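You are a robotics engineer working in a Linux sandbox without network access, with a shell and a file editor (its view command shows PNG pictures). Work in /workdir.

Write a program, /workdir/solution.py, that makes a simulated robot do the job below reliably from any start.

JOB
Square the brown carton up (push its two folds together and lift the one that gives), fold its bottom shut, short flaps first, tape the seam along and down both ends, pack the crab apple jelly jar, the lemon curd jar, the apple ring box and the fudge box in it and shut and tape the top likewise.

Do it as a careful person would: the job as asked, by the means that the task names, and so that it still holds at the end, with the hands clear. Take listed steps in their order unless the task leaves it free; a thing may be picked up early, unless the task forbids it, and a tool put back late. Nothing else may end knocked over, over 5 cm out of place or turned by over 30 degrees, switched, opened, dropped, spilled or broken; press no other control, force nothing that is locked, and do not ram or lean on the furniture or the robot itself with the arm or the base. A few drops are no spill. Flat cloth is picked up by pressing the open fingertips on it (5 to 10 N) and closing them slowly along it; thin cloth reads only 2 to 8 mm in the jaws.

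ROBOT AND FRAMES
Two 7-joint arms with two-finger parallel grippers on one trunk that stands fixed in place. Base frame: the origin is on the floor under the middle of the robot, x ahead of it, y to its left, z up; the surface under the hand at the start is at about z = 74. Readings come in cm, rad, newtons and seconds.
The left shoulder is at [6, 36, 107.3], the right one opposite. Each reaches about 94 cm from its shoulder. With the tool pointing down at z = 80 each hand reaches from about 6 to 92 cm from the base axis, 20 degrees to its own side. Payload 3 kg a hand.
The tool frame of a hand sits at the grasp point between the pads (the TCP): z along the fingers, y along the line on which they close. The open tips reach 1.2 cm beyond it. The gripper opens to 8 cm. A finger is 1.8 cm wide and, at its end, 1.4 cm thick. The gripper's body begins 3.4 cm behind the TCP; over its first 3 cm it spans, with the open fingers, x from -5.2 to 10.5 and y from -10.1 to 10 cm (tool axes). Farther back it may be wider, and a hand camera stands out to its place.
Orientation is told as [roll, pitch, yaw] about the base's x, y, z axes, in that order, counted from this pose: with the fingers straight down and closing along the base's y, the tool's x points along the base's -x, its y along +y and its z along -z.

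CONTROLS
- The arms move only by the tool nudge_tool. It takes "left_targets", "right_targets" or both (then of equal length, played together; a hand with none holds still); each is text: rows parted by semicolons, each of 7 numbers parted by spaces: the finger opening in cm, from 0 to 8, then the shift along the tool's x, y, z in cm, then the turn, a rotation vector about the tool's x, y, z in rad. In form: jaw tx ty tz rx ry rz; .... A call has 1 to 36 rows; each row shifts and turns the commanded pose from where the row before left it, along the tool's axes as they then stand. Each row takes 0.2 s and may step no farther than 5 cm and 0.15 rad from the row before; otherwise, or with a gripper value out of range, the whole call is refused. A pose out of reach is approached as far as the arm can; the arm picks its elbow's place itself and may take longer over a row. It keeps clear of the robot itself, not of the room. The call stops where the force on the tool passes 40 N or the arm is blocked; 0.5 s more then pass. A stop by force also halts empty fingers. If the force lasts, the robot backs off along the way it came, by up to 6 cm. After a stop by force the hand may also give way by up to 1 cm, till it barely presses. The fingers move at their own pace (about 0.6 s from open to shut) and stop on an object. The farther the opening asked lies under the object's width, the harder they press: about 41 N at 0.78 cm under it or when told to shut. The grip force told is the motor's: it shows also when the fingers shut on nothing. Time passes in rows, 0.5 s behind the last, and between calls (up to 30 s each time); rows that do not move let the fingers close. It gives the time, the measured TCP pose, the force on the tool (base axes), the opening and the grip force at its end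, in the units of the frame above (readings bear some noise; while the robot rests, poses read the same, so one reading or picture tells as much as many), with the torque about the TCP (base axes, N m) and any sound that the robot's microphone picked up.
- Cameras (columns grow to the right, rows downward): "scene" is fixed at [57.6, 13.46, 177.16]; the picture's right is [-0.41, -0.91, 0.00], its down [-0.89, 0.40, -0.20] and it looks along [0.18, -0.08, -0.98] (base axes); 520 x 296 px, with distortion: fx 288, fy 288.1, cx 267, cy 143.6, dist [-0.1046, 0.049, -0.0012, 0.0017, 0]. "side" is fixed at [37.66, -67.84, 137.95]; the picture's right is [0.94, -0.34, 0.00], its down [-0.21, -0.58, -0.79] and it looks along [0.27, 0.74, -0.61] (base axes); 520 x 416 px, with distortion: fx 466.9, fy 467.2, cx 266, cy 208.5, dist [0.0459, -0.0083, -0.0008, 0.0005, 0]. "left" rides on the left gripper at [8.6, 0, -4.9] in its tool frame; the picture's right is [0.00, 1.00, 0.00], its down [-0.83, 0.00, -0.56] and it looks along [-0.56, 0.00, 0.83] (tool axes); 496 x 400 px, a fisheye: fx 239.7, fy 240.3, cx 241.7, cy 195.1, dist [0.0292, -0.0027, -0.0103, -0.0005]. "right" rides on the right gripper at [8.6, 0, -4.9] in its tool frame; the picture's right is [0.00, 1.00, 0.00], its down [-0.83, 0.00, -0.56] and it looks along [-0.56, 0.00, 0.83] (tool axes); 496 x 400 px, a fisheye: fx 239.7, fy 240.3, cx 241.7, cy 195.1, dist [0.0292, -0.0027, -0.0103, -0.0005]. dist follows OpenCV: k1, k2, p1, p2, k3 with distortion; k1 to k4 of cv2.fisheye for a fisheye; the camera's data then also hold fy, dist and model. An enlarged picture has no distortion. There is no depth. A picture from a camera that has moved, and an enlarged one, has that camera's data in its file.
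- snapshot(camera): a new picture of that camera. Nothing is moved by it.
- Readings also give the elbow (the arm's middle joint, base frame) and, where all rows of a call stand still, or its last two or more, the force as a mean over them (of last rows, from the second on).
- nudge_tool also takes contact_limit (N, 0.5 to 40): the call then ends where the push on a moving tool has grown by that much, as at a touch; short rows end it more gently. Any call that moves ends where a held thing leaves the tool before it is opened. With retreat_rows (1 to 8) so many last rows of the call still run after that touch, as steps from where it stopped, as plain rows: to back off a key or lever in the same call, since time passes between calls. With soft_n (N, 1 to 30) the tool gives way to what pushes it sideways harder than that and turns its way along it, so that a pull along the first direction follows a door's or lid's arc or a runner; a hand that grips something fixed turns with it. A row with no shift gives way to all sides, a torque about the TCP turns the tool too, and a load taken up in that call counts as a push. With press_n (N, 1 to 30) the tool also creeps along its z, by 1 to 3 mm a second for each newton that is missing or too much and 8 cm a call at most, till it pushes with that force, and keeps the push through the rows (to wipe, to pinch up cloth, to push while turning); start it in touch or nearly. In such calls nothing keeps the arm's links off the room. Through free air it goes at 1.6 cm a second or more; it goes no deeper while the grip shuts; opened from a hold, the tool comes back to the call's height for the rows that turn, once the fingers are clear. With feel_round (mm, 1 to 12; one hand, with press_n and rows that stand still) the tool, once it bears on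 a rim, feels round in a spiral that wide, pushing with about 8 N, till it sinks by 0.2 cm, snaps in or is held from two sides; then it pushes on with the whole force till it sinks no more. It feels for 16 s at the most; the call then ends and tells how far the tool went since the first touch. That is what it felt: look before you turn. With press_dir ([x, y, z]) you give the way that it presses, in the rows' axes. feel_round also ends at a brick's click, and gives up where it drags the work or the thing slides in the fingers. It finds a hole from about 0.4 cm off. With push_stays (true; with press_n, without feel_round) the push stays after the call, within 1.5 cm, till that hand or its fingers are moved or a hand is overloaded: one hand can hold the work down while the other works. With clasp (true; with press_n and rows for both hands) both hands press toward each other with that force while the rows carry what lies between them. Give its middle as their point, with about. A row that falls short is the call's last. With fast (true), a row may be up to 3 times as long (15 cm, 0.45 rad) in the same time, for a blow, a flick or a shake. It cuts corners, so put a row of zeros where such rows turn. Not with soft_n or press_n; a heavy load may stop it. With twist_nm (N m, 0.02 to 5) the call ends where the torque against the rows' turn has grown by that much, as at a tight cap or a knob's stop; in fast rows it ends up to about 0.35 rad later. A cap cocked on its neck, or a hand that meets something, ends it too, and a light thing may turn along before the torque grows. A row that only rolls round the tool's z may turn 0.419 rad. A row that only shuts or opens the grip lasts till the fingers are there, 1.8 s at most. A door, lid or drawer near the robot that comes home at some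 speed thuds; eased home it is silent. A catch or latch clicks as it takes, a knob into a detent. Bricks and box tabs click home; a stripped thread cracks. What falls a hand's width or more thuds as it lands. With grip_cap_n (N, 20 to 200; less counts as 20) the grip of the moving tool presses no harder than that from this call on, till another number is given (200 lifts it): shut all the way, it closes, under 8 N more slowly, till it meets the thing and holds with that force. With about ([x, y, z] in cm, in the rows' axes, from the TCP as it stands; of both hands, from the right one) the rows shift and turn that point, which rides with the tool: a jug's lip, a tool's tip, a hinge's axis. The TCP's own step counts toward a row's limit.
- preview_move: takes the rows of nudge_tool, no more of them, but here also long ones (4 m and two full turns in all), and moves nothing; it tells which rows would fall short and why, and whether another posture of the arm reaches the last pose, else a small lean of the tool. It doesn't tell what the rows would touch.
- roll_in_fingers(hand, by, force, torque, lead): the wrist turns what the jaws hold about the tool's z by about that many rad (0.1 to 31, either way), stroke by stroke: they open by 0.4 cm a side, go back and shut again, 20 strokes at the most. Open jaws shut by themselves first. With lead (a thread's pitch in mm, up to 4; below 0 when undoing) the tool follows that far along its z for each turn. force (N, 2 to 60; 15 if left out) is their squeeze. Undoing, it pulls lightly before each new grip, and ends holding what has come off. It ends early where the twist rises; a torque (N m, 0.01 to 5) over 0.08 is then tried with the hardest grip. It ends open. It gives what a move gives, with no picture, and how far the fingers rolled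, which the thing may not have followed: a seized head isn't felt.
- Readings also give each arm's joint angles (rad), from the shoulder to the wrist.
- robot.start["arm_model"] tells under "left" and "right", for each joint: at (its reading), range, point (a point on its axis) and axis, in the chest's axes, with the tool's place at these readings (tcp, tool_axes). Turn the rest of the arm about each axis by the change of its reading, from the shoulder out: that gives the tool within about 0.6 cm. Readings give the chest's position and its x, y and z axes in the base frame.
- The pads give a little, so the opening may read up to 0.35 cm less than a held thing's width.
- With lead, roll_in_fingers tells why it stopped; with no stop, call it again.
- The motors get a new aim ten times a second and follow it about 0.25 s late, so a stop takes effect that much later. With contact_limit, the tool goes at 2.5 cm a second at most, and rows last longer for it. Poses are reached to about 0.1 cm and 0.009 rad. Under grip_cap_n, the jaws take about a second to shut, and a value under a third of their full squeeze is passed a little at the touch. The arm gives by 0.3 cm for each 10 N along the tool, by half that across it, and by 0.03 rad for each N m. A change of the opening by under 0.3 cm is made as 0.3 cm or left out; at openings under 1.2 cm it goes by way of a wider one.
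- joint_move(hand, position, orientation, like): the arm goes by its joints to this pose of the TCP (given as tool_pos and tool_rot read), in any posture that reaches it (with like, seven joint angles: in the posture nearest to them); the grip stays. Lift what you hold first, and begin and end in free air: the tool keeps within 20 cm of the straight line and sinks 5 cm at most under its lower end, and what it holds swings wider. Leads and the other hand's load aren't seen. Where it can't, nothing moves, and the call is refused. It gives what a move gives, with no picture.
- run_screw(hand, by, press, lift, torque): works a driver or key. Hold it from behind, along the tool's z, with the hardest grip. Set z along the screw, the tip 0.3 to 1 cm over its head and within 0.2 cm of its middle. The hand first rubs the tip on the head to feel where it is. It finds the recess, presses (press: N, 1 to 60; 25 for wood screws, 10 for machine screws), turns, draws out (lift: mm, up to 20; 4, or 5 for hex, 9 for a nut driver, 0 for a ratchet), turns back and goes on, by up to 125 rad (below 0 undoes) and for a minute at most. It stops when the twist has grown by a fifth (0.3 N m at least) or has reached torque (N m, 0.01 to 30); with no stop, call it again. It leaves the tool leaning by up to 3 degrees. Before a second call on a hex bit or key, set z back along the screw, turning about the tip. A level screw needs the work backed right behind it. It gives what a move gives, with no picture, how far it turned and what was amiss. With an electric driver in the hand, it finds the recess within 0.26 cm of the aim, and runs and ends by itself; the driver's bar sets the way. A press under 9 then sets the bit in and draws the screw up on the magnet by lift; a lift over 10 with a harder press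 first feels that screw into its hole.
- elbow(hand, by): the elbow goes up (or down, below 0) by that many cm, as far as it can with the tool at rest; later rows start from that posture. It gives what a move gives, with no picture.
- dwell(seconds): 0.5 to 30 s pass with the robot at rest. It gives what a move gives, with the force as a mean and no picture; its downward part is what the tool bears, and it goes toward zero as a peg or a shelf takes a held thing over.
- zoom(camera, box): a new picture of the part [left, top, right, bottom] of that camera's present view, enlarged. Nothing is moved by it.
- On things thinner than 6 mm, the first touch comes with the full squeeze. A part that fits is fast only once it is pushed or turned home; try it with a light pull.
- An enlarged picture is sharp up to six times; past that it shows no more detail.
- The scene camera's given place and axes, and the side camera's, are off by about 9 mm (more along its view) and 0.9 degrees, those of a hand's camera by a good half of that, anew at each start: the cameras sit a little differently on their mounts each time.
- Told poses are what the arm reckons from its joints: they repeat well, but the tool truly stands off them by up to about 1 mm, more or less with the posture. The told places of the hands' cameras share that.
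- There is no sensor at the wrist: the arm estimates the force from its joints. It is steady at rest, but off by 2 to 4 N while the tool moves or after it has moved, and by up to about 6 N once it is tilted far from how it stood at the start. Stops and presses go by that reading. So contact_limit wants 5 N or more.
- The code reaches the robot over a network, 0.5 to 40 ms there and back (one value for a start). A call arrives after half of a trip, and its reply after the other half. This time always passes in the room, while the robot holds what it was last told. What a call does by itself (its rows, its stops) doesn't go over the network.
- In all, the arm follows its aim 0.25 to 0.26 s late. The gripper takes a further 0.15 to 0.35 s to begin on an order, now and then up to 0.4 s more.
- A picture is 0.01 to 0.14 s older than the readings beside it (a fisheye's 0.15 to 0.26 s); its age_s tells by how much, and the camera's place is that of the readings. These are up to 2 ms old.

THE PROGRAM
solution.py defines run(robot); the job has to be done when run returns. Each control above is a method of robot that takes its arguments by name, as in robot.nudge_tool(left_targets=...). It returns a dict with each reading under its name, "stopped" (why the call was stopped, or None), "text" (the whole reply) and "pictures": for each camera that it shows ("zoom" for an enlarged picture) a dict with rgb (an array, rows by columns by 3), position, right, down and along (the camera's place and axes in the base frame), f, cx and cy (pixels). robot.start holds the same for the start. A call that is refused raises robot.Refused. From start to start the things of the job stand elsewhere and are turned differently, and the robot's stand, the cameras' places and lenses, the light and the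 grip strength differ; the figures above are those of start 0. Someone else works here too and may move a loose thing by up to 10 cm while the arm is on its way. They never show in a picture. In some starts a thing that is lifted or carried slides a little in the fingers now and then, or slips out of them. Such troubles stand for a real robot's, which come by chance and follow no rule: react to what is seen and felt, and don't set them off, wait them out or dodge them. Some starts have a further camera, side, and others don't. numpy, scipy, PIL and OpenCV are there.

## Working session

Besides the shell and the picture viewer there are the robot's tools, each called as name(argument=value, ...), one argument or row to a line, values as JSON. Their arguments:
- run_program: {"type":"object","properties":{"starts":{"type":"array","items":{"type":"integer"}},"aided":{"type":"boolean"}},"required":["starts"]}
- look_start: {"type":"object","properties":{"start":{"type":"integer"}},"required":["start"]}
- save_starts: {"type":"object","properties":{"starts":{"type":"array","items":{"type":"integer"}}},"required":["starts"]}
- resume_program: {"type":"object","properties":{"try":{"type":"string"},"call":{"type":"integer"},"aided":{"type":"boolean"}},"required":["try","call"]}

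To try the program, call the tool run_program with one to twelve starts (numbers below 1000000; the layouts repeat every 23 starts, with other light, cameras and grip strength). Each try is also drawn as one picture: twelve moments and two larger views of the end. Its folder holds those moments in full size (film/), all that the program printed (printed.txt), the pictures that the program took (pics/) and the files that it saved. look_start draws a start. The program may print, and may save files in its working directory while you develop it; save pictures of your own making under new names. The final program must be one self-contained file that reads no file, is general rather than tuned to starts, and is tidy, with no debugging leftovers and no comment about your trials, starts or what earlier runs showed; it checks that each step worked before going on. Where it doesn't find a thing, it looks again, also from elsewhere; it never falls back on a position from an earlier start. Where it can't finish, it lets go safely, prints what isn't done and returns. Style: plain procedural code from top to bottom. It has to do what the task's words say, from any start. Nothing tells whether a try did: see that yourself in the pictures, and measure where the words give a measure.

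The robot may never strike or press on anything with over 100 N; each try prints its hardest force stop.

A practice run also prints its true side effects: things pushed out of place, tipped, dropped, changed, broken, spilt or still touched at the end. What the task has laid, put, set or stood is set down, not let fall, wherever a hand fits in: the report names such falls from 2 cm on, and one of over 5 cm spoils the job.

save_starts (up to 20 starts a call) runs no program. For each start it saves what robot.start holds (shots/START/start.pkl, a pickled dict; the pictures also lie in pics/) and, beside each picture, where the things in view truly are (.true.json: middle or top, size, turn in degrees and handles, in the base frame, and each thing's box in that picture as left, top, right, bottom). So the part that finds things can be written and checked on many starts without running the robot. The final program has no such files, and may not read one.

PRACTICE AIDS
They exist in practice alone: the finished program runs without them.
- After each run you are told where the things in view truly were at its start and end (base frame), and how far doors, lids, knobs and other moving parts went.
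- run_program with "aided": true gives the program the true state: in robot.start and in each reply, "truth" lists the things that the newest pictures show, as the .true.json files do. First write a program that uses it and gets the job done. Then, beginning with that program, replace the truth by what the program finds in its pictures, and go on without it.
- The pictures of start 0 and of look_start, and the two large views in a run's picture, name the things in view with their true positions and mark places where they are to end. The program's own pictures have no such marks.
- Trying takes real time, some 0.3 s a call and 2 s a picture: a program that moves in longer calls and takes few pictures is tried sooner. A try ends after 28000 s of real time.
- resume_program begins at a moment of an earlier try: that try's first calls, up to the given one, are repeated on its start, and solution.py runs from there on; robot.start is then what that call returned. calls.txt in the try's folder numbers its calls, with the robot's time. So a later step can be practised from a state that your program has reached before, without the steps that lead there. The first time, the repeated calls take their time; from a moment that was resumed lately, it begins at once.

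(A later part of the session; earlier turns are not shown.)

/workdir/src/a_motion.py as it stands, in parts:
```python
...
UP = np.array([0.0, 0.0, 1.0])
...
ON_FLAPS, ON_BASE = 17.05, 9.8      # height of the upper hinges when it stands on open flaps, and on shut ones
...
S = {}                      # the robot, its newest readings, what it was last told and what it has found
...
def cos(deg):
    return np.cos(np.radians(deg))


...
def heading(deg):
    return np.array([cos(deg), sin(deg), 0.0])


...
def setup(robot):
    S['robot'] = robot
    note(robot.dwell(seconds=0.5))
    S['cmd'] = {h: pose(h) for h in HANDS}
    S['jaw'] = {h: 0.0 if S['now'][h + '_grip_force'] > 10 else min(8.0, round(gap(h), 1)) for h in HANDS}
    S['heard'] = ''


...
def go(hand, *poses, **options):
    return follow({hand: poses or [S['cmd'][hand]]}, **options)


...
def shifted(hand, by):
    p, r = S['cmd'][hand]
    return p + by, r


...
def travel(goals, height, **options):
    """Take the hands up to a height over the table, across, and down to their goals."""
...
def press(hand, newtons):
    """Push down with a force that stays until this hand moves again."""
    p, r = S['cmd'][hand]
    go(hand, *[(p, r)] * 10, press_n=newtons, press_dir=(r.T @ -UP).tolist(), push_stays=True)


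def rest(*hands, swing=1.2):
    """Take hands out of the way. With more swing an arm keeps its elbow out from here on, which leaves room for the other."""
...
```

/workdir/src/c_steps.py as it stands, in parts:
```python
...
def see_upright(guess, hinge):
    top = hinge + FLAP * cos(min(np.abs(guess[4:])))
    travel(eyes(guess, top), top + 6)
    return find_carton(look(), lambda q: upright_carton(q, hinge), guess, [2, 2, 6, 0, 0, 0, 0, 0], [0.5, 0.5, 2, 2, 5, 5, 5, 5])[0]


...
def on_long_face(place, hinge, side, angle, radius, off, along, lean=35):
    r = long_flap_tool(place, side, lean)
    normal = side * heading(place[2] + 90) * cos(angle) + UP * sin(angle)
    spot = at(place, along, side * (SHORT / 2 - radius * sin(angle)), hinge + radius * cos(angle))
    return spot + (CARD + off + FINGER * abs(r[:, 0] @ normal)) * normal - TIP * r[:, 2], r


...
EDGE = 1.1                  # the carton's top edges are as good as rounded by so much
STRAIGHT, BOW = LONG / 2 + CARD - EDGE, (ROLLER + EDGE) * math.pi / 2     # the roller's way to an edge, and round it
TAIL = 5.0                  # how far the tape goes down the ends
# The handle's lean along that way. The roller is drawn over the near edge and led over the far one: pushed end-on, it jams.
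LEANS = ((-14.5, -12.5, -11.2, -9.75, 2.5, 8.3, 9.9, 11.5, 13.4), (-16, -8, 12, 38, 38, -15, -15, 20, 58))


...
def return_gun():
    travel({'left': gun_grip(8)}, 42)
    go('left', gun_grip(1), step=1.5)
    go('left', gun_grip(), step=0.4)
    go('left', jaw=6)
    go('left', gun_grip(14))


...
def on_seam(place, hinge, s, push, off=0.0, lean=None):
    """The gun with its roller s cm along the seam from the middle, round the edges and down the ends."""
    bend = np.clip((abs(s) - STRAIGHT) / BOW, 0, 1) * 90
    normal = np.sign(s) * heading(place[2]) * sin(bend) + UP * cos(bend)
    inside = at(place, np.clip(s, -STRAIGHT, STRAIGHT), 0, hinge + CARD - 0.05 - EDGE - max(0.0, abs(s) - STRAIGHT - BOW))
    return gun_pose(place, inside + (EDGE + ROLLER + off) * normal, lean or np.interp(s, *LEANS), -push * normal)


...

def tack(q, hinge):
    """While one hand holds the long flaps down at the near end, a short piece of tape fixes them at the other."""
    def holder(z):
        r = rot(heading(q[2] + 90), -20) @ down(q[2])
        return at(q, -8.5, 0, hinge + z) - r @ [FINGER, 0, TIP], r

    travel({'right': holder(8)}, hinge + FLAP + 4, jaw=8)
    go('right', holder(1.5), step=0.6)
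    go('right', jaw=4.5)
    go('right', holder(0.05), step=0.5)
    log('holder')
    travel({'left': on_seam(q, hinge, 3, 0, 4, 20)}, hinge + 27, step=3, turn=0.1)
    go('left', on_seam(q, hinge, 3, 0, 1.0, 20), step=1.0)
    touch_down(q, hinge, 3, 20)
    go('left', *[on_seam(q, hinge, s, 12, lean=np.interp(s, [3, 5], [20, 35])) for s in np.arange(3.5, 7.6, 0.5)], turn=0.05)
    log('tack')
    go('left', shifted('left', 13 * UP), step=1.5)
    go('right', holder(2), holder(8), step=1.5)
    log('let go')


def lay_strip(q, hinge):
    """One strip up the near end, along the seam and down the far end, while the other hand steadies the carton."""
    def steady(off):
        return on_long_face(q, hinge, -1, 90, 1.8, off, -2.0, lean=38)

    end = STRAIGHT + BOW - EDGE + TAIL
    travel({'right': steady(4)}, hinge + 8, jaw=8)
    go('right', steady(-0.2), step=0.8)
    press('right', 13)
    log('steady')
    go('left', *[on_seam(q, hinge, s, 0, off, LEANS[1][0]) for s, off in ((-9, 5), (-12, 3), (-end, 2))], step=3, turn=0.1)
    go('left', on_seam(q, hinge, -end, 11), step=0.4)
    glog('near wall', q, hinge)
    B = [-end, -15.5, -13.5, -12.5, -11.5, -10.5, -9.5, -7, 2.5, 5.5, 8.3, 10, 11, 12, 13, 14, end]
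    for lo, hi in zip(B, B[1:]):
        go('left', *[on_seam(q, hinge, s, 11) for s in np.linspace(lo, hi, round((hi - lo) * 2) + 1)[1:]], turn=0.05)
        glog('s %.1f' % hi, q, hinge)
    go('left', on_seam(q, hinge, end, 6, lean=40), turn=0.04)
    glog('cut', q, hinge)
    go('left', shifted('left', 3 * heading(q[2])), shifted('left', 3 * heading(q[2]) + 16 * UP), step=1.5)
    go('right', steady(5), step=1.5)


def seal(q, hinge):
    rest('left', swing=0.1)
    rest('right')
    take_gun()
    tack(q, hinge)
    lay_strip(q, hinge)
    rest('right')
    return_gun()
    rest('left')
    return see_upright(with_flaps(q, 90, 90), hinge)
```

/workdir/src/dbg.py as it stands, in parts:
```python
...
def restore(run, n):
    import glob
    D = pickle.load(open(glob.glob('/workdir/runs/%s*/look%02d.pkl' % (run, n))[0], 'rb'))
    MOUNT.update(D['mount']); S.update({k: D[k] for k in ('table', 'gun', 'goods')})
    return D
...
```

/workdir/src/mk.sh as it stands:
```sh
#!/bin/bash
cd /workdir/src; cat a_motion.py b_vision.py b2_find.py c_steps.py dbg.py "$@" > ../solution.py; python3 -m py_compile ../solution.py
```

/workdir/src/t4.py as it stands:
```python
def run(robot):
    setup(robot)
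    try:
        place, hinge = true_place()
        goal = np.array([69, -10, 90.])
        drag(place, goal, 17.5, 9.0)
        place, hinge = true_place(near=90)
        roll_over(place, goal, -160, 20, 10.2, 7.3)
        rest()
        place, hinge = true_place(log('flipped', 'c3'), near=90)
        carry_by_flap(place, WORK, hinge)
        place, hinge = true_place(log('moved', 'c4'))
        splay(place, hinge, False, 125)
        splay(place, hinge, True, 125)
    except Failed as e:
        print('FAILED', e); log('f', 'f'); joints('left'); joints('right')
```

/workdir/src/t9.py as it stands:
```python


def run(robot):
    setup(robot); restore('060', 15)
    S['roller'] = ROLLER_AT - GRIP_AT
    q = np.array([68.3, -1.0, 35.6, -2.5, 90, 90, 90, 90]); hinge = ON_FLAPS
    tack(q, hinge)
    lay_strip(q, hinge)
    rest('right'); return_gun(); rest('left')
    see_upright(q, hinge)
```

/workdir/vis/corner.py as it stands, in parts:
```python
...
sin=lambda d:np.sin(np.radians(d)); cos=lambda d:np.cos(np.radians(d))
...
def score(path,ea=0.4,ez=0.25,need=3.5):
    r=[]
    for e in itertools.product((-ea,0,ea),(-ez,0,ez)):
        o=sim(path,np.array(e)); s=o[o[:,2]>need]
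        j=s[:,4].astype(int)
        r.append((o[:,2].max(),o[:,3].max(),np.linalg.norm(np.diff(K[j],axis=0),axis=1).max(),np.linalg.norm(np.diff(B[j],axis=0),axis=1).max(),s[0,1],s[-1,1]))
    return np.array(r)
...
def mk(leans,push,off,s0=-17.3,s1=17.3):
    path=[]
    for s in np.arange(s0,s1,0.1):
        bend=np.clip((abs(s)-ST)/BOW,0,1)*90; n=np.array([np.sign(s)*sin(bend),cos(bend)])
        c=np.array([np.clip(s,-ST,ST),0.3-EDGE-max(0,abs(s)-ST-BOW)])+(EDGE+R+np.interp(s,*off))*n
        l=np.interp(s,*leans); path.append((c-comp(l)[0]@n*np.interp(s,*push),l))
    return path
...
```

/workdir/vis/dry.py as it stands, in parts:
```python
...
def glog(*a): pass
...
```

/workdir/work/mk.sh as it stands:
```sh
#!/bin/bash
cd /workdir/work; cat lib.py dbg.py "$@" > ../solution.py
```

```bash
cd /workdir; cat > vis/corner2.py <<'E'
import sys; sys.path.insert(0,'vis')
import corner as c, numpy as np, itertools
from corner import *
def real(lean):
    x=np.array([-sin(lean),-cos(lean)]); y=np.array([-cos(lean),sin(lean)])
    arm=18.4*x-3.35*y; t=np.array([arm[1],-arm[0]])
    return 0.042*np.eye(2)+0.0004*np.outer(t,t),t
model=c.comp
def ev(L,push,off,s0,s1,ea=0.45,ez=0.25):
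    c.comp=model; p=mk(L,push,off,s0,s1); c.comp=real
    return score(p,ea,ez,3.2)
def show(t,r): print(t,'maxF',r[:,0].max().round(1),'maxM',r[:,1].max().round(0),'gapK',r[:,2].max().round(1),'gapB',r[:,3],'ends',r[:,4].max().round(1),r[:,5].max().round(1))
Z=((0,1),(0,0))
L0=((-14.5,-12.5,-11.2,-9.75),(-16,-8,12,38))
show('near',ev(L0,((0,1),(11,11)),Z,-17.3,-5))
for L in (((9.75,12),(38,58)),((9.75,12),(38,62)),((7,10),(38,58))):
  for lo in (5,3,1,-2):
    for a,b in ((10.6,11.6),(10.6,12.6),(11.2,12.6)):
        show(f'{L} lo{lo} {a} {b}',ev(L,((9.7,a,b,b+1),(11,lo,lo,11)),Z,6,17.3))
E
python3 vis/corner2.py
```

```text
near maxF 15.7 maxM 184.0 gapK 0.8 gapB [0.3 0.2 1.2 0.4 0.3 0.2 0.8 0.9 0.8] ends -4.4 1.5
((9.75, 12), (38, 58)) lo5 10.6 11.6 maxF 48.6 maxM 673.0 gapK 1.0 gapB [0.1 0.1 0.9 1.3 1.4 1.7 1.1 1.4 1.7] ends 1.5 1.5
((9.75, 12), (38, 58)) lo5 10.6 12.6 maxF 48.6 maxM 673.0 gapK 1.3 gapB [0.1 2.2 2.1 1.  0.5 2.  1.9 2.2 2.2] ends 1.5 1.5
((9.75, 12), (38, 58)) lo5 11.2 12.6 maxF 48.6 maxM 673.0 gapK 1.3 gapB [0.1 2.2 2.1 1.  0.5 2.  1.8 2.  2.2] ends 1.5 1.5
((9.75, 12), (38, 58)) lo3 10.6 11.6 maxF 48.6 maxM 673.0 gapK 1.0 gapB [0.1 0.4 1.2 1.3 1.4 1.8 1.4 1.5 1.7] ends 1.5 1.5
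((9.75, 12), (38, 58)) lo3 10.6 12.6 maxF 36.7 maxM 172.0 gapK 1.3 gapB [1.3 2.2 2.1 0.9 1.  2.2 2.1 2.4 2.2] ends 1.5 -4.0
((9.75, 12), (38, 58)) lo3 11.2 12.6 maxF 36.7 maxM 172.0 gapK 1.3 gapB [1.3 2.2 2.1 0.8 1.  2.1 1.9 2.1 2.2] ends 1.5 -4.0
((9.75, 12), (38, 58)) lo1 10.6 11.6 maxF 48.6 maxM 673.0 gapK 1.3 gapB [0.1 2.2 2.1 1.3 1.8 1.8 1.5 1.7 1.8] ends 1.5 1.5
((9.75, 12), (38, 58)) lo1 10.6 12.6 maxF 36.7 maxM 172.0 gapK 1.3 gapB [1.2 2.2 2.1 0.7 2.6 2.4 2.4 2.6 2.4] ends 1.5 -4.0
((9.75, 12), (38, 58)) lo1 11.2 12.6 maxF 36.7 maxM 172.0 gapK 1.3 gapB [1.2 2.2 2.1 0.9 2.  2.4 2.1 2.3 2.3] ends 1.5 -4.0
((9.75, 12), (38, 58)) lo-2 10.6 11.6 maxF 36.7 maxM 172.0 gapK 1.3 gapB [2.1 2.2 2.1 1.3 1.9 1.8 1.9 1.8 1.8] ends 1.5 -4.0
((9.75, 12), (38, 58)) lo-2 10.6 12.6 maxF 35.9 maxM 171.0 gapK 1.3 gapB [1.  1.1 2.2 2.  3.  2.7 2.6 2.7 2.5] ends 1.5 -4.0
((9.75, 12), (38, 58)) lo-2 11.2 12.6 maxF 35.9 maxM 171.0 gapK 1.3 gapB [1.  0.8 2.2 2.  2.8 2.7 2.2 2.5 2.5] ends 1.5 -4.0
((9.75, 12), (38, 62)) lo5 10.6 11.6 maxF 45.0 maxM 662.0 gapK 1.0 gapB [0.1 0.1 1.  1.6 1.7 1.7 1.2 1.5 1.7] ends 1.5 1.5
((9.75, 12), (38, 62)) lo5 10.6 12.6 maxF 45.0 maxM 662.0 gapK 1.8 gapB [0.2 2.7 2.6 0.9 0.6 2.  1.9 2.2 2.2] ends 1.5 1.5
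((9.75, 12), (38, 62)) lo5 11.2 12.6 maxF 45.0 maxM 662.0 gapK 1.8 gapB [0.2 2.7 2.6 1.  0.6 2.  1.8 2.  2.1] ends 1.5 1.5
((9.75, 12), (38, 62)) lo3 10.6 11.6 maxF 45.0 maxM 662.0 gapK 1.8 gapB [0.1 0.4 2.6 1.6 1.7 1.8 1.5 1.7 1.7] ends 1.5 1.5
((9.75, 12), (38, 62)) lo3 10.6 12.6 maxF 42.5 maxM 164.0 gapK 1.8 gapB [2.6 2.7 2.6 0.6 1.1 2.2 2.1 2.5 2.3] ends 1.5 -4.0
((9.75, 12), (38, 62)) lo3 11.2 12.6 maxF 42.5 maxM 164.0 gapK 1.8 gapB [2.6 2.7 2.6 0.8 1.1 2.1 2.  2.1 2.3] ends 1.5 -4.0
((9.75, 12), (38, 62)) lo1 10.6 11.6 maxF 45.0 maxM 662.0 gapK 1.8 gapB [0.1 2.7 2.6 1.6 1.8 1.8 1.7 1.8 1.8] ends 1.5 1.5
((9.75, 12), (38, 62)) lo1 10.6 12.6 maxF 42.5 maxM 164.0 gapK 1.8 gapB [2.6 2.7 2.6 0.7 2.6 2.4 2.3 2.6 2.4] ends 1.5 -4.0
((9.75, 12), (38, 62)) lo1 11.2 12.6 maxF 42.5 maxM 164.0 gapK 1.8 gapB [2.6 2.7 2.6 0.8 2.  2.3 2.1 2.3 2.3] ends 1.5 -4.0
((9.75, 12), (38, 62)) lo-2 10.6 11.6 maxF 42.5 maxM 164.0 gapK 1.8 gapB [2.6 2.7 2.6 1.6 1.9 1.8 2.  1.9 1.8] ends 1.5 -4.0
((9.75, 12), (38, 62)) lo-2 10.6 12.6 maxF 42.5 maxM 164.0 gapK 1.8 gapB [1.1 2.7 2.6 2.1 3.  2.7 2.6 2.8 2.5] ends 1.5 -4.0
((9.75, 12), (38, 62)) lo-2 11.2 12.6 maxF 42.5 maxM 164.0 gapK 1.8 gapB [1.1 2.7 2.6 2.1 2.8 2.7 2.1 2.5 2.4] ends 1.5 -4.0
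((7, 10), (38, 58)) lo5 10.6 11.6 maxF 48.6 maxM 673.0 gapK 1.0 gapB [0.1 0.1 0.9 1.3 1.4 1.5 1.1 1.2 1.5] ends 1.5 1.5
((7, 10), (38, 58)) lo5 10.6 12.6 maxF 48.6 maxM 673.0 gapK 1.3 gapB [0.1 2.2 2.1 0.7 0.5 1.9 1.9 2.1 2. ] ends 1.5 1.5
((7, 10), (38, 58)) lo5 11.2 12.6 maxF 48.6 maxM 673.0 gapK 1.3 gapB [0.1 2.2 2.1 0.7 0.5 1.8 1.8 1.8 1.9] ends 1.5 1.5
((7, 10), (38, 58)) lo3 10.6 11.6 maxF 48.6 maxM 673.0 gapK 1.0 gapB [0.1 0.5 1.1 1.3 1.5 1.6 1.4 1.5 1.6] ends 1.5 1.5
((7, 10), (38, 58)) lo3 10.6 12.6 maxF 36.7 maxM 172.0 gapK 1.3 gapB [1.3 2.2 2.1 0.6 1.8 2.1 2.1 2.4 2.1] ends 1.5 -4.0
((7, 10), (38, 58)) lo3 11.2 12.6 maxF 36.7 maxM 172.0 gapK 1.3 gapB [1.3 2.2 2.1 0.6 1.  1.9 1.9 2.  1.9] ends 1.5 -4.0
((7, 10), (38, 58)) lo1 10.6 11.6 maxF 48.6 maxM 673.0 gapK 1.3 gapB [0.1 2.2 2.1 1.3 1.6 1.6 1.7 1.5 1.6] ends 1.5 1.5
((7, 10), (38, 58)) lo1 10.6 12.6 maxF 36.7 maxM 172.0 gapK 1.3 gapB [1.1 2.2 2.1 0.4 2.5 2.3 2.5 2.5 2.3] ends 1.5 -4.0
((7, 10), (38, 58)) lo1 11.2 12.6 maxF 36.7 maxM 172.0 gapK 1.3 gapB [1.1 2.2 2.1 0.5 2.2 2.2 2.1 2.2 2.1] ends 1.5 -4.0
((7, 10), (38, 58)) lo-2 10.6 11.6 maxF 36.7 maxM 172.0 gapK 1.3 gapB [2.1 2.2 2.1 1.3 1.9 1.7 2.  1.7 1.7] ends 1.5 -4.0
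((7, 10), (38, 58)) lo-2 10.6 12.6 maxF 35.9 maxM 171.0 gapK 1.3 gapB [1.  1.2 2.1 2.3 3.  2.6 2.7 2.6 2.5] ends 1.5 -4.0
((7, 10), (38, 58)) lo-2 11.2 12.6 maxF 35.9 maxM 171.0 gapK 1.3 gapB [1.  0.9 2.1 2.3 2.8 2.6 2.2 2.3 2.4] ends 1.5 -4.0
```

```bash
cd /workdir; cat > vis/corner3.py <<'E'
exec(open('vis/corner2.py').read().split("show('near'")[0])
for L in (((2.5,8.3,10,11.7,13.4),(38,-25,-25,15,58)),((2.5,8.3,10.6,12,13.4),(38,-20,-20,20,58))):
  for lo in (7,5,3,1):
    for a,b in ((10.0,11.0),(10.0,12.0),(10.4,11.6),(10.4,12.6)):
        show(f'{L[0][2]} lo{lo} {a} {b}',ev(L,((a-0.8,a,b,b+1),(11,lo,lo,11)),Z,8.3,17.3))
E
python3 vis/corner3.py
```

```text
10 lo7 10.0 11.0 maxF 46.6 maxM 643.0 gapK 0.6 gapB [0.7 0.1 0.1 0.2 0.4 1.4 0.2 0.3 1. ] ends 1.5 1.5
10 lo7 10.0 12.0 maxF 46.6 maxM 643.0 gapK 0.8 gapB [0.7 0.1 0.1 0.2 0.2 1.4 0.2 0.9 1.5] ends 1.5 1.5
10 lo7 10.4 11.6 maxF 46.6 maxM 643.0 gapK 0.6 gapB [0.7 0.1 0.1 0.2 0.4 1.4 0.2 0.7 1.3] ends 1.5 1.5
10 lo7 10.4 12.6 maxF 46.6 maxM 643.0 gapK 1.0 gapB [0.7 0.1 0.1 0.2 0.2 0.6 0.5 1.1 1.8] ends 1.5 1.5
10 lo5 10.0 11.0 maxF 44.4 maxM 614.0 gapK 0.7 gapB [0.5 0.9 0.7 0.2 0.4 1.4 0.3 0.8 1.6] ends 1.5 1.5
10 lo5 10.0 12.0 maxF 35.9 maxM 172.0 gapK 1.3 gapB [0.5 0.6 2.1 0.2 0.2 1.4 1.3 1.5 2.1] ends 1.5 -4.0
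10 lo5 10.4 11.6 maxF 35.9 maxM 188.0 gapK 1.3 gapB [0.5 0.8 2.1 0.2 0.3 1.4 0.8 1.2 1.5] ends 1.5 -4.0
10 lo5 10.4 12.6 maxF 35.9 maxM 171.0 gapK 1.3 gapB [0.5 0.6 2.1 0.2 0.2 0.8 1.9 2.2 2.2] ends 1.5 -4.0
10 lo3 10.0 11.0 maxF 35.9 maxM 192.0 gapK 1.3 gapB [0.4 0.9 2.1 0.2 0.4 1.7 0.9 1.4 1.7] ends 1.5 -4.0
10 lo3 10.0 12.0 maxF 35.9 maxM 172.0 gapK 1.5 gapB [0.3 0.4 2.1 0.2 1.  2.4 1.9 2.1 2.2] ends 1.5 -4.0
10 lo3 10.4 11.6 maxF 35.9 maxM 182.0 gapK 1.3 gapB [0.3 0.7 2.1 0.2 0.7 1.8 1.4 1.5 1.7] ends 1.5 -4.0
10 lo3 10.4 12.6 maxF 13.2 maxM 165.0 gapK 1.3 gapB [0.3 0.3 0.8 0.2 1.  2.4 2.3 2.4 2.4] ends 1.5 -4.0
10 lo1 10.0 11.0 maxF 35.9 maxM 192.0 gapK 1.4 gapB [0.4 0.9 2.1 0.5 1.6 1.9 1.4 1.5 1.8] ends 1.5 -4.0
10 lo1 10.0 12.0 maxF 35.9 maxM 172.0 gapK 1.7 gapB [0.3 0.7 2.7 1.2 2.3 2.5 2.3 2.3 2.3] ends 1.5 -4.0
10 lo1 10.4 11.6 maxF 35.9 maxM 182.0 gapK 1.3 gapB [0.3 0.6 2.1 0.9 1.6 1.9 1.7 1.7 1.8] ends 1.5 -4.0
10 lo1 10.4 12.6 maxF 13.2 maxM 165.0 gapK 1.4 gapB [0.3 0.2 2.3 1.2 2.5 2.7 2.5 2.6 2.6] ends 1.5 -4.0
10.6 lo7 10.0 11.0 maxF 44.4 maxM 614.0 gapK 0.6 gapB [0.4 0.7 0.1 0.2 0.4 1.4 0.2 0.1 0.9] ends 1.5 1.5
10.6 lo7 10.0 12.0 maxF 44.4 maxM 614.0 gapK 0.8 gapB [0.4 0.4 0.1 0.2 0.2 1.4 0.2 0.8 1.4] ends 1.5 1.5
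10.6 lo7 10.4 11.6 maxF 44.4 maxM 614.0 gapK 0.6 gapB [0.4 0.6 0.1 0.2 0.2 1.4 0.3 0.6 1.2] ends 1.5 1.5
10.6 lo7 10.4 12.6 maxF 44.4 maxM 614.0 gapK 1.0 gapB [0.4 0.4 0.1 0.2 0.2 0.4 0.5 0.9 1.8] ends 1.5 1.5
10.6 lo5 10.0 11.0 maxF 35.9 maxM 194.0 gapK 1.3 gapB [0.4 0.7 2.1 0.2 0.4 1.4 0.3 0.8 1.7] ends 1.5 -4.0
10.6 lo5 10.0 12.0 maxF 35.9 maxM 173.0 gapK 1.3 gapB [0.2 0.4 2.1 0.2 0.2 1.4 1.2 1.4 2.2] ends 1.5 -4.0
10.6 lo5 10.4 11.6 maxF 35.9 maxM 183.0 gapK 1.3 gapB [0.3 0.6 2.1 0.2 0.2 1.4 0.9 1.2 1.5] ends 1.5 -4.0
10.6 lo5 10.4 12.6 maxF 13.2 maxM 165.0 gapK 1.1 gapB [0.2 0.3 0.6 0.2 0.2 0.8 1.9 2.2 2.2] ends 1.5 -4.0
10.6 lo3 10.0 11.0 maxF 35.9 maxM 194.0 gapK 1.3 gapB [0.4 0.7 2.1 0.2 0.4 1.8 0.9 1.4 1.8] ends 1.5 -4.0
10.6 lo3 10.0 12.0 maxF 35.9 maxM 173.0 gapK 1.5 gapB [0.2 0.3 2.1 0.2 1.  2.4 1.9 2.2 2.3] ends 1.5 -4.0
10.6 lo3 10.4 11.6 maxF 35.9 maxM 183.0 gapK 1.3 gapB [0.3 0.6 2.1 0.2 0.7 1.8 1.4 1.5 1.7] ends 1.5 -4.0
10.6 lo3 10.4 12.6 maxF 13.2 maxM 165.0 gapK 1.4 gapB [0.2 0.2 0.9 0.2 1.  2.4 2.3 2.4 2.4] ends 1.5 -4.0
10.6 lo1 10.0 11.0 maxF 35.9 maxM 194.0 gapK 1.5 gapB [0.4 0.9 2.1 0.6 1.6 2.  1.3 1.5 1.9] ends 1.5 -4.0
10.6 lo1 10.0 12.0 maxF 35.9 maxM 173.0 gapK 1.8 gapB [0.2 0.9 2.8 1.6 2.3 2.7 2.3 2.3 2.4] ends 1.5 -4.0
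10.6 lo1 10.4 11.6 maxF 35.9 maxM 184.0 gapK 1.3 gapB [0.2 0.4 2.1 1.1 1.6 2.  1.6 1.6 1.8] ends 1.5 -4.0
10.6 lo1 10.4 12.6 maxF 13.2 maxM 165.0 gapK 1.5 gapB [0.2 0.4 2.3 2.3 2.5 2.7 2.5 2.6 2.6] ends 1.5 -4.0
```

```bash
cd /workdir; python3 - <<'E'
s=open('src/c_steps.py').read()
s=s.replace("""LEANS = ((-14.5, -12.5, -11.2, -9.75, 2.5, 8.3, 9.9, 11.5, 13.4), (-16, -8, 12, 38, 38, -15, -15, 20, 58))
""","""LEANS = ((-14.5, -12.5, -11.2, -9.75, 2.5, 8.3, 10.6, 12.0, 13.4), (-16, -8, 12, 38, 38, -20, -20, 20, 58))
PUSHES = ((9.6, 10.4, 12.6, 13.6), (11, 4, 4, 11))
""")
a=s.index("def lay_strip"); b=s.index("def seal")
s=s[:a]+'''def lay_strip(q, hinge):
    """One strip up the near end, along the seam and down the far end."""
    end = STRAIGHT + BOW - EDGE + TAIL
    go('left', *[on_seam(q, hinge, s, 0, off, LEANS[1][0]) for s, off in ((-9, 5), (-12, 3), (-end, 2))], step=3, turn=0.1)
    go('left', on_seam(q, hinge, -end, 11), step=0.4)
    glog('near wall', q, hinge)
    B = [-end, -13.5, -9.5, 2.5, 8.3, 10, 11, 12, 13, 14, end]
    for lo, hi in zip(B, B[1:]):
        go('left', *[on_seam(q, hinge, s, np.interp(s, *PUSHES)) for s in np.linspace(lo, hi, round((hi - lo) * 2.5) + 1)[1:]], turn=0.05)
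        glog('s %.1f' % hi, q, hinge)
    go('left', on_seam(q, hinge, end, 6, lean=40), turn=0.04)
    glog('cut', q, hinge)
    go('left', shifted('left', 3 * heading(q[2])), shifted('left', 3 * heading(q[2]) + 16 * UP), step=1.5)
    glog('off', q, hinge)


def steady(q, hinge, off):
    return on_long_face(q, hinge, -1, 90, 1.8, off, -2.0, lean=38)


'''+s[b:]
s=s.replace("""    tack(q, hinge)
    lay_strip(q, hinge)
    rest('right')
""","""    tack(q, hinge)
    travel({'right': steady(q, hinge, 4)}, hinge + 8, jaw=8)
    go('right', steady(q, hinge, -0.2), step=0.8)
    press('right', 13)
    lay_strip(q, hinge)
    go('right', steady(q, hinge, 5), step=1.5)
    rest('right')
""")
open('src/c_steps.py','w').write(s)
E
cat > src/t10.py <<'E'


def run(robot):
    setup(robot); restore('060', 15)
    S['roller'] = np.array([18.44, -3.35, -0.35])
    q = np.array([68.3, -1.0, 35.6, -2.5, 90, 90, 90, 90]); hinge = ON_FLAPS
    lay_strip(q, hinge)
    go('right', steady(q, hinge, 5), step=1.5)
    rest('right'); return_gun(); rest('left')
    see_upright(q, hinge)
E
src/mk.sh t10.py
```

```text
(no output)
```

resume_program(
  try="060_start24",
  call=165,
  aided=true,
)

```text
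start 24: the program ran to its end; ended at 446 s after 42 calls; force stops 0; side effects: none; picture: runs/064_start24/film.png
truly, at the start (base frame, cm): brown carton middle [70.0, 3.7, 74.2], turned -77.0 degrees; crab apple jelly jar middle [73.1, 24.5, 77.1], turned -38.0 degrees; brown carton inside top [65.9, 2.7, 81.8], turned -77.0 degrees; lemon curd jar middle [84.3, -23.4, 77.1], turned 99.0 degrees; apple ring box middle [90.6, 13.6, 77.0], turned -57.0 degrees; fudge box middle [76.0, -29.7, 76.0], turned -94.0 degrees; brown carton back bottom flap middle [65.0, -12.9, 75.1], turned to 0.0 degrees (shut 90.0, open 0.0); brown carton left bottom flap middle [61.2, 4.7, 74.8], turned to 0.0 degrees (shut 90.0, open 0.0); brown carton right bottom flap middle [66.1, -15.7, 74.4], turned to -0.0 degrees (shut 90.0, open 0.0); brown carton front bottom flap middle [61.6, 1.7, 74.2], turned to 0.0 degrees (shut 90.0, open 0.0); brown carton left wall middle [69.3, 6.6, 74.8], turned to 2.0 degrees (shut 90.0, open 0.0); brown carton back wall middle [73.4, -10.9, 75.1], turned to 178.0 degrees (shut 90.0, open 0.0); brown carton right wall middle [74.1, -13.9, 74.4], turned to 2.0 degrees (shut 90.0, open 0.0); brown carton left top flap middle [77.3, 8.5, 74.8], turned to 0.0 degrees (shut 90.0, open 0.0); brown carton front top flap middle [78.4, 5.7, 74.2], turned to 0.0 degrees (shut 90.0, open 0.0); brown carton back top flap middle [81.8, -8.9, 75.1], turned to 0.0 degrees (shut 90.0, open 0.0)
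truly, at the end (base frame, cm): brown carton middle [64.1, 5.4, 86.4], turned -144.0 degrees; crab apple jelly jar middle [66.0, 57.1, 77.1], turned -8.0 degrees; brown carton inside top [68.5, -0.8, 90.6], turned -144.0 degrees; lemon curd jar middle [65.1, -60.1, 77.1], turned 91.0 degrees; apple ring box middle [65.2, 31.6, 77.0], turned 0.0 degrees; fudge box middle [75.9, -49.9, 76.0], turned 180.0 degrees; brown carton right bottom flap middle [62.8, -5.1, 90.8], turned to 90.0 degrees (shut 90.0, open 0.0); brown carton back bottom flap middle [70.3, -4.3, 91.2], turned to 90.3 degrees (shut 90.0, open 0.0); brown carton front bottom flap middle [66.3, 2.3, 91.2], turned to 90.3 degrees (shut 90.0, open 0.0); brown carton right wall middle [59.6, -7.2, 86.4], turned to 87.4 degrees (shut 90.0, open 0.0); brown carton left bottom flap middle [73.8, 3.1, 90.8], turned to 90.0 degrees (shut 90.0, open 0.0); brown carton left wall middle [77.0, 5.2, 86.4], turned to 87.4 degrees (shut 90.0, open 0.0); brown carton back wall middle [72.5, -7.4, 86.4], turned to 92.6 degrees (shut 90.0, open 0.0); brown carton right top flap middle [59.6, -7.2, 78.2], turned to 0.0 degrees (shut 90.0, open 0.0); brown carton front top flap middle [64.1, 5.3, 77.8], turned to 1.2 degrees (shut 90.0, open 0.0); brown carton left top flap middle [77.0, 5.2, 78.2], turned to 0.0 degrees (shut 90.0, open 0.0)
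truly, parts that move: brown carton back bottom flap turns from 90 (shut) to 0 (open) degrees: 0 at the start, 0 to 90.3 on the way, 90.3 at the end; brown carton left bottom flap turns from 90 (shut) to 0 (open) degrees: 0 at the start, 0 to 90 on the way, 90 at the end; brown carton right bottom flap turns from 90 (shut) to 0 (open) degrees: -0 at the start, -0 to 90 on the way, 90 at the end; brown carton front bottom flap turns from 90 (shut) to 0 (open) degrees: 0 at the start, 0 to 90.3 on the way, 90.3 at the end; brown carton left wall turns from 90 (shut) to 0 (open) degrees: 2 at the start, 2 to 87.4 on the way, 87.4 at the end; brown carton back wall turns from 90 (shut) to 0 (open) degrees: 178 at the start, 92.6 to 178 on the way, 92.6 at the end; brown carton right wall turns from 90 (shut) to 0 (open) degrees: 2 at the start, 2 to 87.4 on the way, 87.4 at the end; brown carton left top flap turns from 90 (shut) to 0 (open) degrees: 0 at the start, 0 to 0 on the way, 0 at the end
near wall F [-5, 2, -5] d [-0.41, -0.22, 0.1] M [3, 99, -2] g2.22 H[-0.0, -0.1, -0.0] twist 1.0 tilt 0.4 roller -12.06 -0.11 -4.54  rip
s -13.5 F [-4, 1, -5] d [-0.3, -0.12, 0.09] M [11, 89, -21] g2.24 H[-0.0, -0.1, -0.1] twist 1.5 tilt 0.4 roller -11.98 -0.02 -0.83  rip
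s -9.5 F [1, 2, 3] d [-0.05, -0.12, 0.23] M [4, 56, 0] g2.21 H[0.0, -0.0, -0.1] twist 0.2 tilt 0.9 roller -9.46 0.14 1.33  rip
s 2.5 F [-1, 3, 6] d [0.02, -0.11, 0.16] M [-5, 91, 4] g2.21 H[0.1, -0.1, -0.1] twist 0.8 tilt 0.6 roller 2.30 0.00 1.43  rip, rip, rip, rip
s 8.3 F [0, 1, 6] d [0.04, -0.12, 0.27] M [-12, -81, 16] g2.21 H[0.0, 0.1, -0.1] twist -0.7 tilt 0.3 roller 8.48 -0.12 1.47  rip, rip, rip
s 10.0 F [0, 1, 5] d [0.03, -0.11, 0.13] M [5, -80, 19] g2.21 H[0.0, 0.1, -0.1] twist -1.6 tilt 0.1 roller 10.50 -0.07 1.61  rip
s 11.0 F [2, 1, -2] d [0.13, -0.09, -0.16] M [20, -43, 24] g2.24 H[-0.0, 0.2, -0.0] twist -2.2 tilt 0.6 roller 11.66 0.27 1.10 
s 12.0 F [2, 0, -4] d [-0.03, -0.12, -0.25] M [4, -43, 17] g2.26 H[0.0, 0.2, -0.1] twist -2.4 tilt 1.3 roller 12.21 0.30 0.01 
s 13.0 F [2, 1, -5] d [-0.0, -0.09, -0.25] M [1, -22, 20] g2.27 H[-0.1, 0.3, -0.1] twist -2.7 tilt 0.7 roller 12.21 0.02 -1.00 
s 14.0 F [6, 1, -5] d [0.24, 0.01, -0.24] M [4, -36, 10] g2.27 H[0.0, 0.3, -0.1] twist -3.1 tilt 1.0 roller 12.20 0.30 -1.98  rip
s 17.3 F [4, 2, -4] d [0.28, 0.04, -0.28] M [3, -27, 10] g2.27 H[0.1, 0.4, -0.1] twist -3.2 tilt 1.0 roller 12.20 0.30 -5.28  rip
cut F [4, 1, -6] d [0.14, -0.07, -0.25] M [0, -20, 14] g2.27 H[0.0, 0.2, -0.1] twist -2.9 tilt 1.4 roller 12.50 0.32 -5.27  snap
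off F [-1, 2, -5] d [0.05, -0.08, -0.22] M [2, 27, 10] g2.27 H[-0.0, 0.3, -0.1] twist -3.2 tilt 1.2 roller 15.16 0.25 10.87 
  look 1 t446 l off [ 0.04  0.1  -0.11] q [-0.8, 0.6, 1.2, 1.7, -0.1, 1.1, -1.2] r off [ 0.02 -0.16 -0.02] q [-0.8, -0.2, 1.1, 2.2, 0.6, 0.8, -1.0]
upright true [68.3, -1.0, 35.6, -2.3, 90.0, 90.3, 90.0, 90.3] err [-0.16, -0.05, 0.32, -0.56, 0.68, -0.88, 0.72, -1.74]
```

```bash
cd /workdir; cat vis/t9.py; python3 vis/t9.py 064 1
```

```text
from v import *
ims=[]
for n in map(int,sys.argv[2:]):
    D=load(sys.argv[1],n)
    for v in D['views']:
        c=crop(v,upright_carton(D['true'],D['hinge']),3); ims.append(np.uint8(255*(c/255.)**0.65))
sheet(ims,4,h=360)
```

View /tmp/a.png

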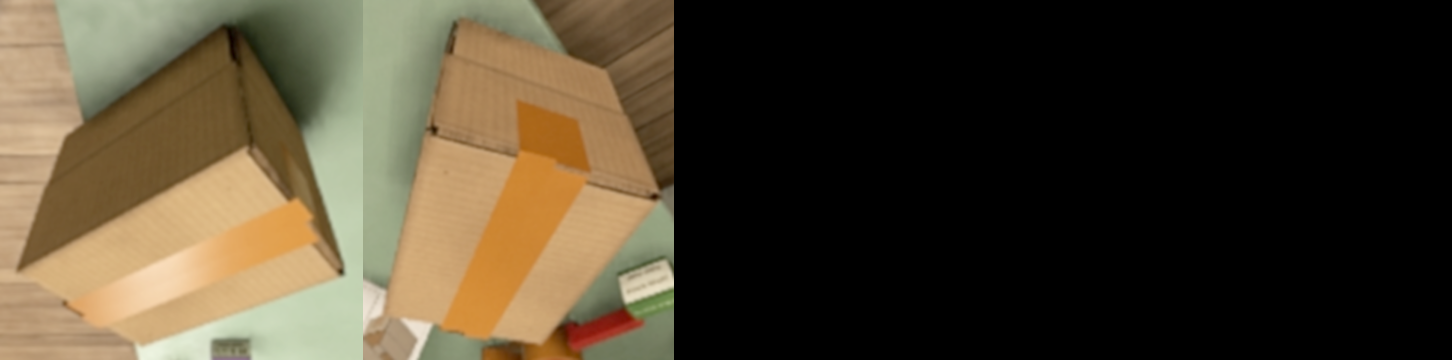

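```bash
cd /workdir
grep -n "look \|true" runs/060_start24/printed.txt | cut -c1-110 | head -90
```

```text
1:  look 1 t4 l off [-0.06  0.02 -0.02] q [0.1, -0.1, -0.1, 2.1, -0.0, 1.0, -0.0] r off [ 0.03  0.03 -0.01] q 
2:  look 2 t8 l off [0.02 0.01 0.01] q [0.1, 0.2, 0.1, 1.9, 0.4, 0.9, -1.4] r off [-0.02 -0.02 -0.06] q [0.2, 
3:  look 3 t12 l off [-0.01 -0.04 -0.01] q [0.1, 0.8, 0.1, 1.0, 0.3, 1.5, -1.9] r off [-0.02  0.01  0.05] q [0
5:flat true [71.7, -3.6, 103.3, 2.0] err [-0.08, -0.06, 0.04, 0.0]
6:gun true [75.4, 38.2, 5.0] err [-0.11, -0.33, 0.53]
7:fudge box true [76.0, -29.7, 86.0] err [-0.27, 0.11, 0.38]
8:apple ring box true [90.6, 13.6, -57.0] err [-0.28, -0.21, 0.02]
9:crab apple jelly jar true [73.1, 24.5, 0.0] err [-0.08, 0.2, 0.0]
10:lemon curd jar true [84.3, -23.4, 0.0] err [-0.38, 0.1, 0.0]
12:  look 4 t20 l off [ 0.02 -0.07  0.  ] q [0.4, 0.6, -0.2, 1.7, 0.2, 0.8, -0.5]
13:crab apple jelly jar true [73.1, 24.5, 0.0] err [-0.23, 0.16, 0.0]
17:  look 5 t40 r off [ 0.09  0.01 -0.03] q [0.2, 0.7, -0.1, 1.6, 0.1, 0.8, -1.5]
18:fudge box true [76.0, -29.7, 86.0] err [-0.09, -0.14, 0.4]
22:  look 6 t60 r off [ 0.06 -0.    0.07] q [0.4, 1.0, -0.3, 1.2, 0.3, 1.0, -0.1]
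23:lemon curd jar true [84.3, -23.4, 0.0] err [-0.39, 0.19, 0.0]
27:  look 7 t81 l off [0.02 0.04 0.04] q [0.3, 1.0, -0.1, 1.3, 0.2, 0.3, -0.8]
28:apple ring box true [90.6, 13.6, 123.0] err [0.6, -0.5, 1.74]
32:  look 8 t113 l off [0.1  0.01 0.15] q [0.3, 0.5, 0.2, 1.5, 0.4, 0.9, -1.4] r off [ 0.02 -0.14 -0.07] q [0.
33:lying true [68.8, -18.8, 89.4, 2.0] err [-0.18, -0.03, 0.28, 0.29]
37:  look 9 t153 l off [-0.03 -0.02  0.04] q [0.1, 0.4, 0.3, 1.6, 0.3, 1.1, -1.4] r off [ 0.   -0.03  0.1 ] q 
38:lying true [68.9, -12.0, 89.4, 89.0] err [-0.19, 0.01, -0.02, -0.21]
41:  look 10 t189 l off [0.05 0.11 0.01] q [0.2, 0.4, 0.1, 1.5, 0.4, 1.2, -1.4] r off [0.   0.08 0.05] q [0.2,
42:upright true [68.4, -10.9, 90.0, 0.0, 0.0, 0.1, -0.0, 0.0] err [-0.14, -0.06, -0.25, 0.9, 0.6, 1.26, 1.13, 
43:  look 11 t216 l off [ 0.01 -0.01 -0.06] q [-0.7, 0.5, 1.2, 1.6, -0.1, 1.2, -1.2] r off [-0.03 -0.02  0.03]
44:upright true [68.4, -1.0, 39.7, -0.5, 0.0, 0.1, -0.0, -0.4] err [-0.1, -0.03, 0.34, -0.85, 1.95, 1.01, 0.9,
46:  look 12 t250 l off [ 0.02 -0.03 -0.05] q [-0.8, 0.5, 1.2, 1.6, -0.1, 1.2, -1.2] r off [ 0.01 -0.   -0.03]
47:upright true [68.4, -1.0, 35.3, -2.5, 67.6, -1.5, 69.7, -1.4] err [-0.18, -0.1, 0.17, -0.81, -0.65, 0.25, -
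51:  look 13 t303 l off [-0.08  0.11  0.04] q [-0.8, 0.7, 1.4, 1.6, -0.3, 1.2, -1.1] r off [0.14 0.05 0.03] q 
52:upright true [68.3, -1.0, 35.6, -2.5, 88.8, 53.0, 88.8, 52.8] err [-0.15, -0.06, 0.39, -0.4, -0.75, -0.52, 
53:  look 14 t320 l off [-0.04 -0.09  0.06] q [-0.3, 0.5, 0.2, 1.8, -0.4, 0.3, -2.8]
54:gun true [75.4, 38.2, 5.0] err [0.01, 0.12, 0.53]
55:  look 15 t329 l off [ 0.06  0.03 -0.11] q [-0.2, 0.6, 0.2, 1.8, -0.4, 0.3, -2.8]
71:  look 16 t427 l off [ 0.02  0.02 -0.08] q [-0.8, 0.6, 1.2, 1.7, -0.1, 1.1, -1.2] r off [-0.09  0.02 -0.05]
72:upright true [68.3, -1.0, 35.6, -2.5, 90.0, 90.3, 90.0, 90.3] err [-0.1, -0.12, 0.42, -0.31, 0.83, -1.03, 0
74:  look 17 t441 l off [ 0.01 -0.01  0.06] q [-0.5, 0.7, 1.1, 1.6, -0.2, 1.1, -1.1] r off [ 0.03  0.03 -0.05]
75:upright true [68.6, -11.0, 88.3, -2.4, 90.0, 90.3, 90.0, 90.3] err [-0.2, -0.03, -0.05, 0.56, 0.53, 0.3, 0.
78:  look 18 t483 l off [ 0.05 -0.   -0.09] q [0.2, 0.4, 0.2, 1.6, 0.4, 1.1, -1.4] r off [0.04 0.11 0.01] q [-
79:upright true [68.8, -10.8, 89.4, 2.4, 0.0, 1.3, 0.0, -0.3] err [-0.14, -0.08, -0.29, 0.62, 0.55, 0.37, 1.27
80:  look 19 t510 l off [ 0.03  0.07 -0.05] q [-0.8, 0.6, 1.2, 1.7, -0.1, 1.1, -1.2] r off [-0.05  0.05 -0.12]
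81:upright true [68.4, -1.1, 40.1, 2.5, 0.0, 1.3, 0.0, 0.1] err [-0.13, -0.11, 0.42, -0.9, 0.89, -0.08, 1.13, 
82:  look 20 t547 l off [ 0.01 -0.01  0.05] q [-0.8, 0.6, 1.1, 1.7, -0.1, 1.0, -1.3] r off [ 0.05 -0.06  0.09]
83:upright true [68.4, -0.9, 40.1, 2.0, -70.1, -72.1, -70.8, -71.5] err [-0.16, -0.05, 0.05, 0.15, 0.86, 0.9, 
84:  look 21 t556 r off [ 0.07  0.15 -0.02] q [-0.5, 1.2, 0.6, 0.9, -0.6, 1.5, 0.0]
85:fudge box true [75.9, -49.9, 0.0] err [-0.14, 0.04, 0.24]
88:  look 22 t578 r off [ 0.02  0.02 -0.26] q [-0.1, 0.8, 0.8, 1.4, -0.3, 1.2, 1.5]
89:  look 23 t583 l off [-0.04 -0.03  0.01] q [-0.8, 0.6, 1.2, 1.7, -0.2, 1.0, -1.2] r off [ 0.13 -0.03  0.07]
90:upright true [68.4, -0.9, 40.1, 2.0, -70.1, -72.1, -70.8, -71.4] err [-0.15, -0.02, 0.01, 0.23, 0.99, 0.92,
91:  look 24 t592 l off [ 0.01 -0.05 -0.04] q [-0.7, 0.6, 0.8, 2.0, -0.6, 0.8, 0.5]
92:apple ring box true [65.2, 31.6, 0.0] err None
95:  look 25 t611 l off [ 0.09  0.06 -0.04] q [-0.0, 1.0, 0.9, 1.1, -0.7, 1.4, -0.1]
96:  look 26 t614 l off [ 0.03 -0.03 -0.02] q [-0.9, 0.9, 1.4, 1.7, -0.6, 1.1, -1.0] r off [-0.08 -0.02 -0.07]
97:upright true [68.8, -0.4, 39.7, 2.1, -70.4, -72.0, -70.7, -71.4] err [-0.15, -0.1, -0.46, 0.39, 0.9, 0.88, 
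98:  look 27 t624 l off [-0.05  0.04  0.06] q [-1.0, 0.6, 0.7, 1.9, -0.6, 0.8, -0.0]
99:crab apple jelly jar true [66.0, 57.1, 0.0] err [-0.31, -0.01, 0.0]
102:  look 28 t646 l off [-0.12 -0.12 -0.01] q [0.1, 0.9, 0.9, 1.2, -0.7, 1.3, 0.0]
103:  look 29 t650 l off [ 0.05  0.04 -0.05] q [-0.9, 0.9, 1.4, 1.7, -0.5, 1.1, -1.1] r off [-0.02  0.03  0.07
104:upright true [68.5, -0.9, 38.1, 2.4, -70.3, -72.0, -71.1, -71.4] err [-0.11, -0.06, -0.19, 0.27, 0.81, 0.8
105:  look 30 t660 r off [-0.02  0.09 -0.14] q [-1.0, 0.7, 0.7, 1.9, -0.5, 0.8, 0.2]
106:lemon curd jar true [65.1, -60.1, 0.0] err [-0.38, 0.2, 0.0]
109:  look 31 t680 r off [ 0.32 -0.02 -0.09] q [-0.4, 0.8, 1.2, 1.7, -0.8, 1.2, -1.2]
110:  look 32 t684 l off [-0.01  0.02 -0.06] q [-0.8, 0.6, 1.2, 1.7, -0.1, 1.0, -1.3] r off [ 0.11  0.01 -0.03
111:upright true [68.3, -1.1, 38.5, 2.0, -70.2, -72.0, -71.1, -71.3] err [-0.1, -0.04, -0.27, 0.62, 0.9, 0.7, 
112:  look 33 t713 l off [-0.04  0.04  0.18] q [-0.8, 0.6, 1.2, 1.7, -0.1, 1.1, -1.3] r off [-0.06 -0.07  0.08
113:upright true [68.5, -1.1, 38.1, 2.4, -10.8, -11.1, -14.9, -9.6] err [-0.19, -0.01, 0.29, -0.52, 1.27, 0.16
115:  look 34 t747 l off [-0.03 -0.03  0.13] q [-0.8, 0.6, 1.2, 1.7, -0.1, 1.1, -1.3] r off [ 0.   -0.06  0.11
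116:upright true [68.5, -1.1, 38.1, 2.4, 50.6, -11.1, 52.1, -9.6] err [-0.24, -0.06, 0.51, -0.83, 3.6, 0.17, 1
120:  look 35 t802 l off [-0.09  0.06  0.03] q [-0.9, 0.8, 1.4, 1.7, -0.4, 1.1, -1.1] r off [ 0.05 -0.1   0.  
121:upright true [68.5, -1.0, 38.5, 2.3, 88.4, 39.3, 88.4, 39.3] err [-0.17, -0.09, 0.11, -0.03, 1.65, 1.07, 0
122:  look 36 t820 l off [-0.   -0.04 -0.17] q [-0.3, 0.5, 0.2, 1.8, -0.4, 0.3, -2.8]
123:gun true [75.9, 38.4, 5.0] err [-0.09, 0.06, 0.86]
124:  look 37 t829 l off [-0.04 -0.02 -0.03] q [-0.2, 0.6, 0.2, 1.8, -0.4, 0.3, -2.8]
140:  look 38 t927 l off [-0.08 -0.    0.02] q [-0.8, 0.6, 1.1, 1.8, -0.2, 1.0, -1.3] r off [ 0.04 -0.03  0.01
141:upright true [68.5, -1.0, 38.5, 2.3, 89.8, 90.0, 89.8, 90.1] err [-0.2, -0.05, 0.33, -0.71, -0.09, -0.16, 
```

```bash
cd /workdir; cat vis/t4.py; nproc; free -g | head -2
```

```text
from v import *
for s in range(23):
    V,T=shot(s); q=flat_truth(T); g=T.get('red tape gun'); t0=time.time()
    find_table(V); t1=time.time()
    S['gun']=G=find_gun(V); t2=time.time()
    o='%2d tab %s gun %s'%(s,np.array(S['table']), G if G is None or not g else G-[*g['handles'][0][:2],g['yaw']])
    if G is None: S['gun']=[0,0,0]
    for n in GOODS:
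        p=find_good(n,V)
        o+=' %s %s'%(n[:2],None if p is None else '%4.1f %4.1f %3.0f'%(*(p[:2]-T[n]['centre'][:2]),wrap(p[2]-T[n]['yaw'],180)*('box' in n)))
    print(o,T['left wall']['now'] if 'left wall' in T else '')
print(t1-t0,t2-t1,time.time()-t2)
2
               total        used        free      shared  buff/cache   available
Mem:               3           0           3           0           0           3
```

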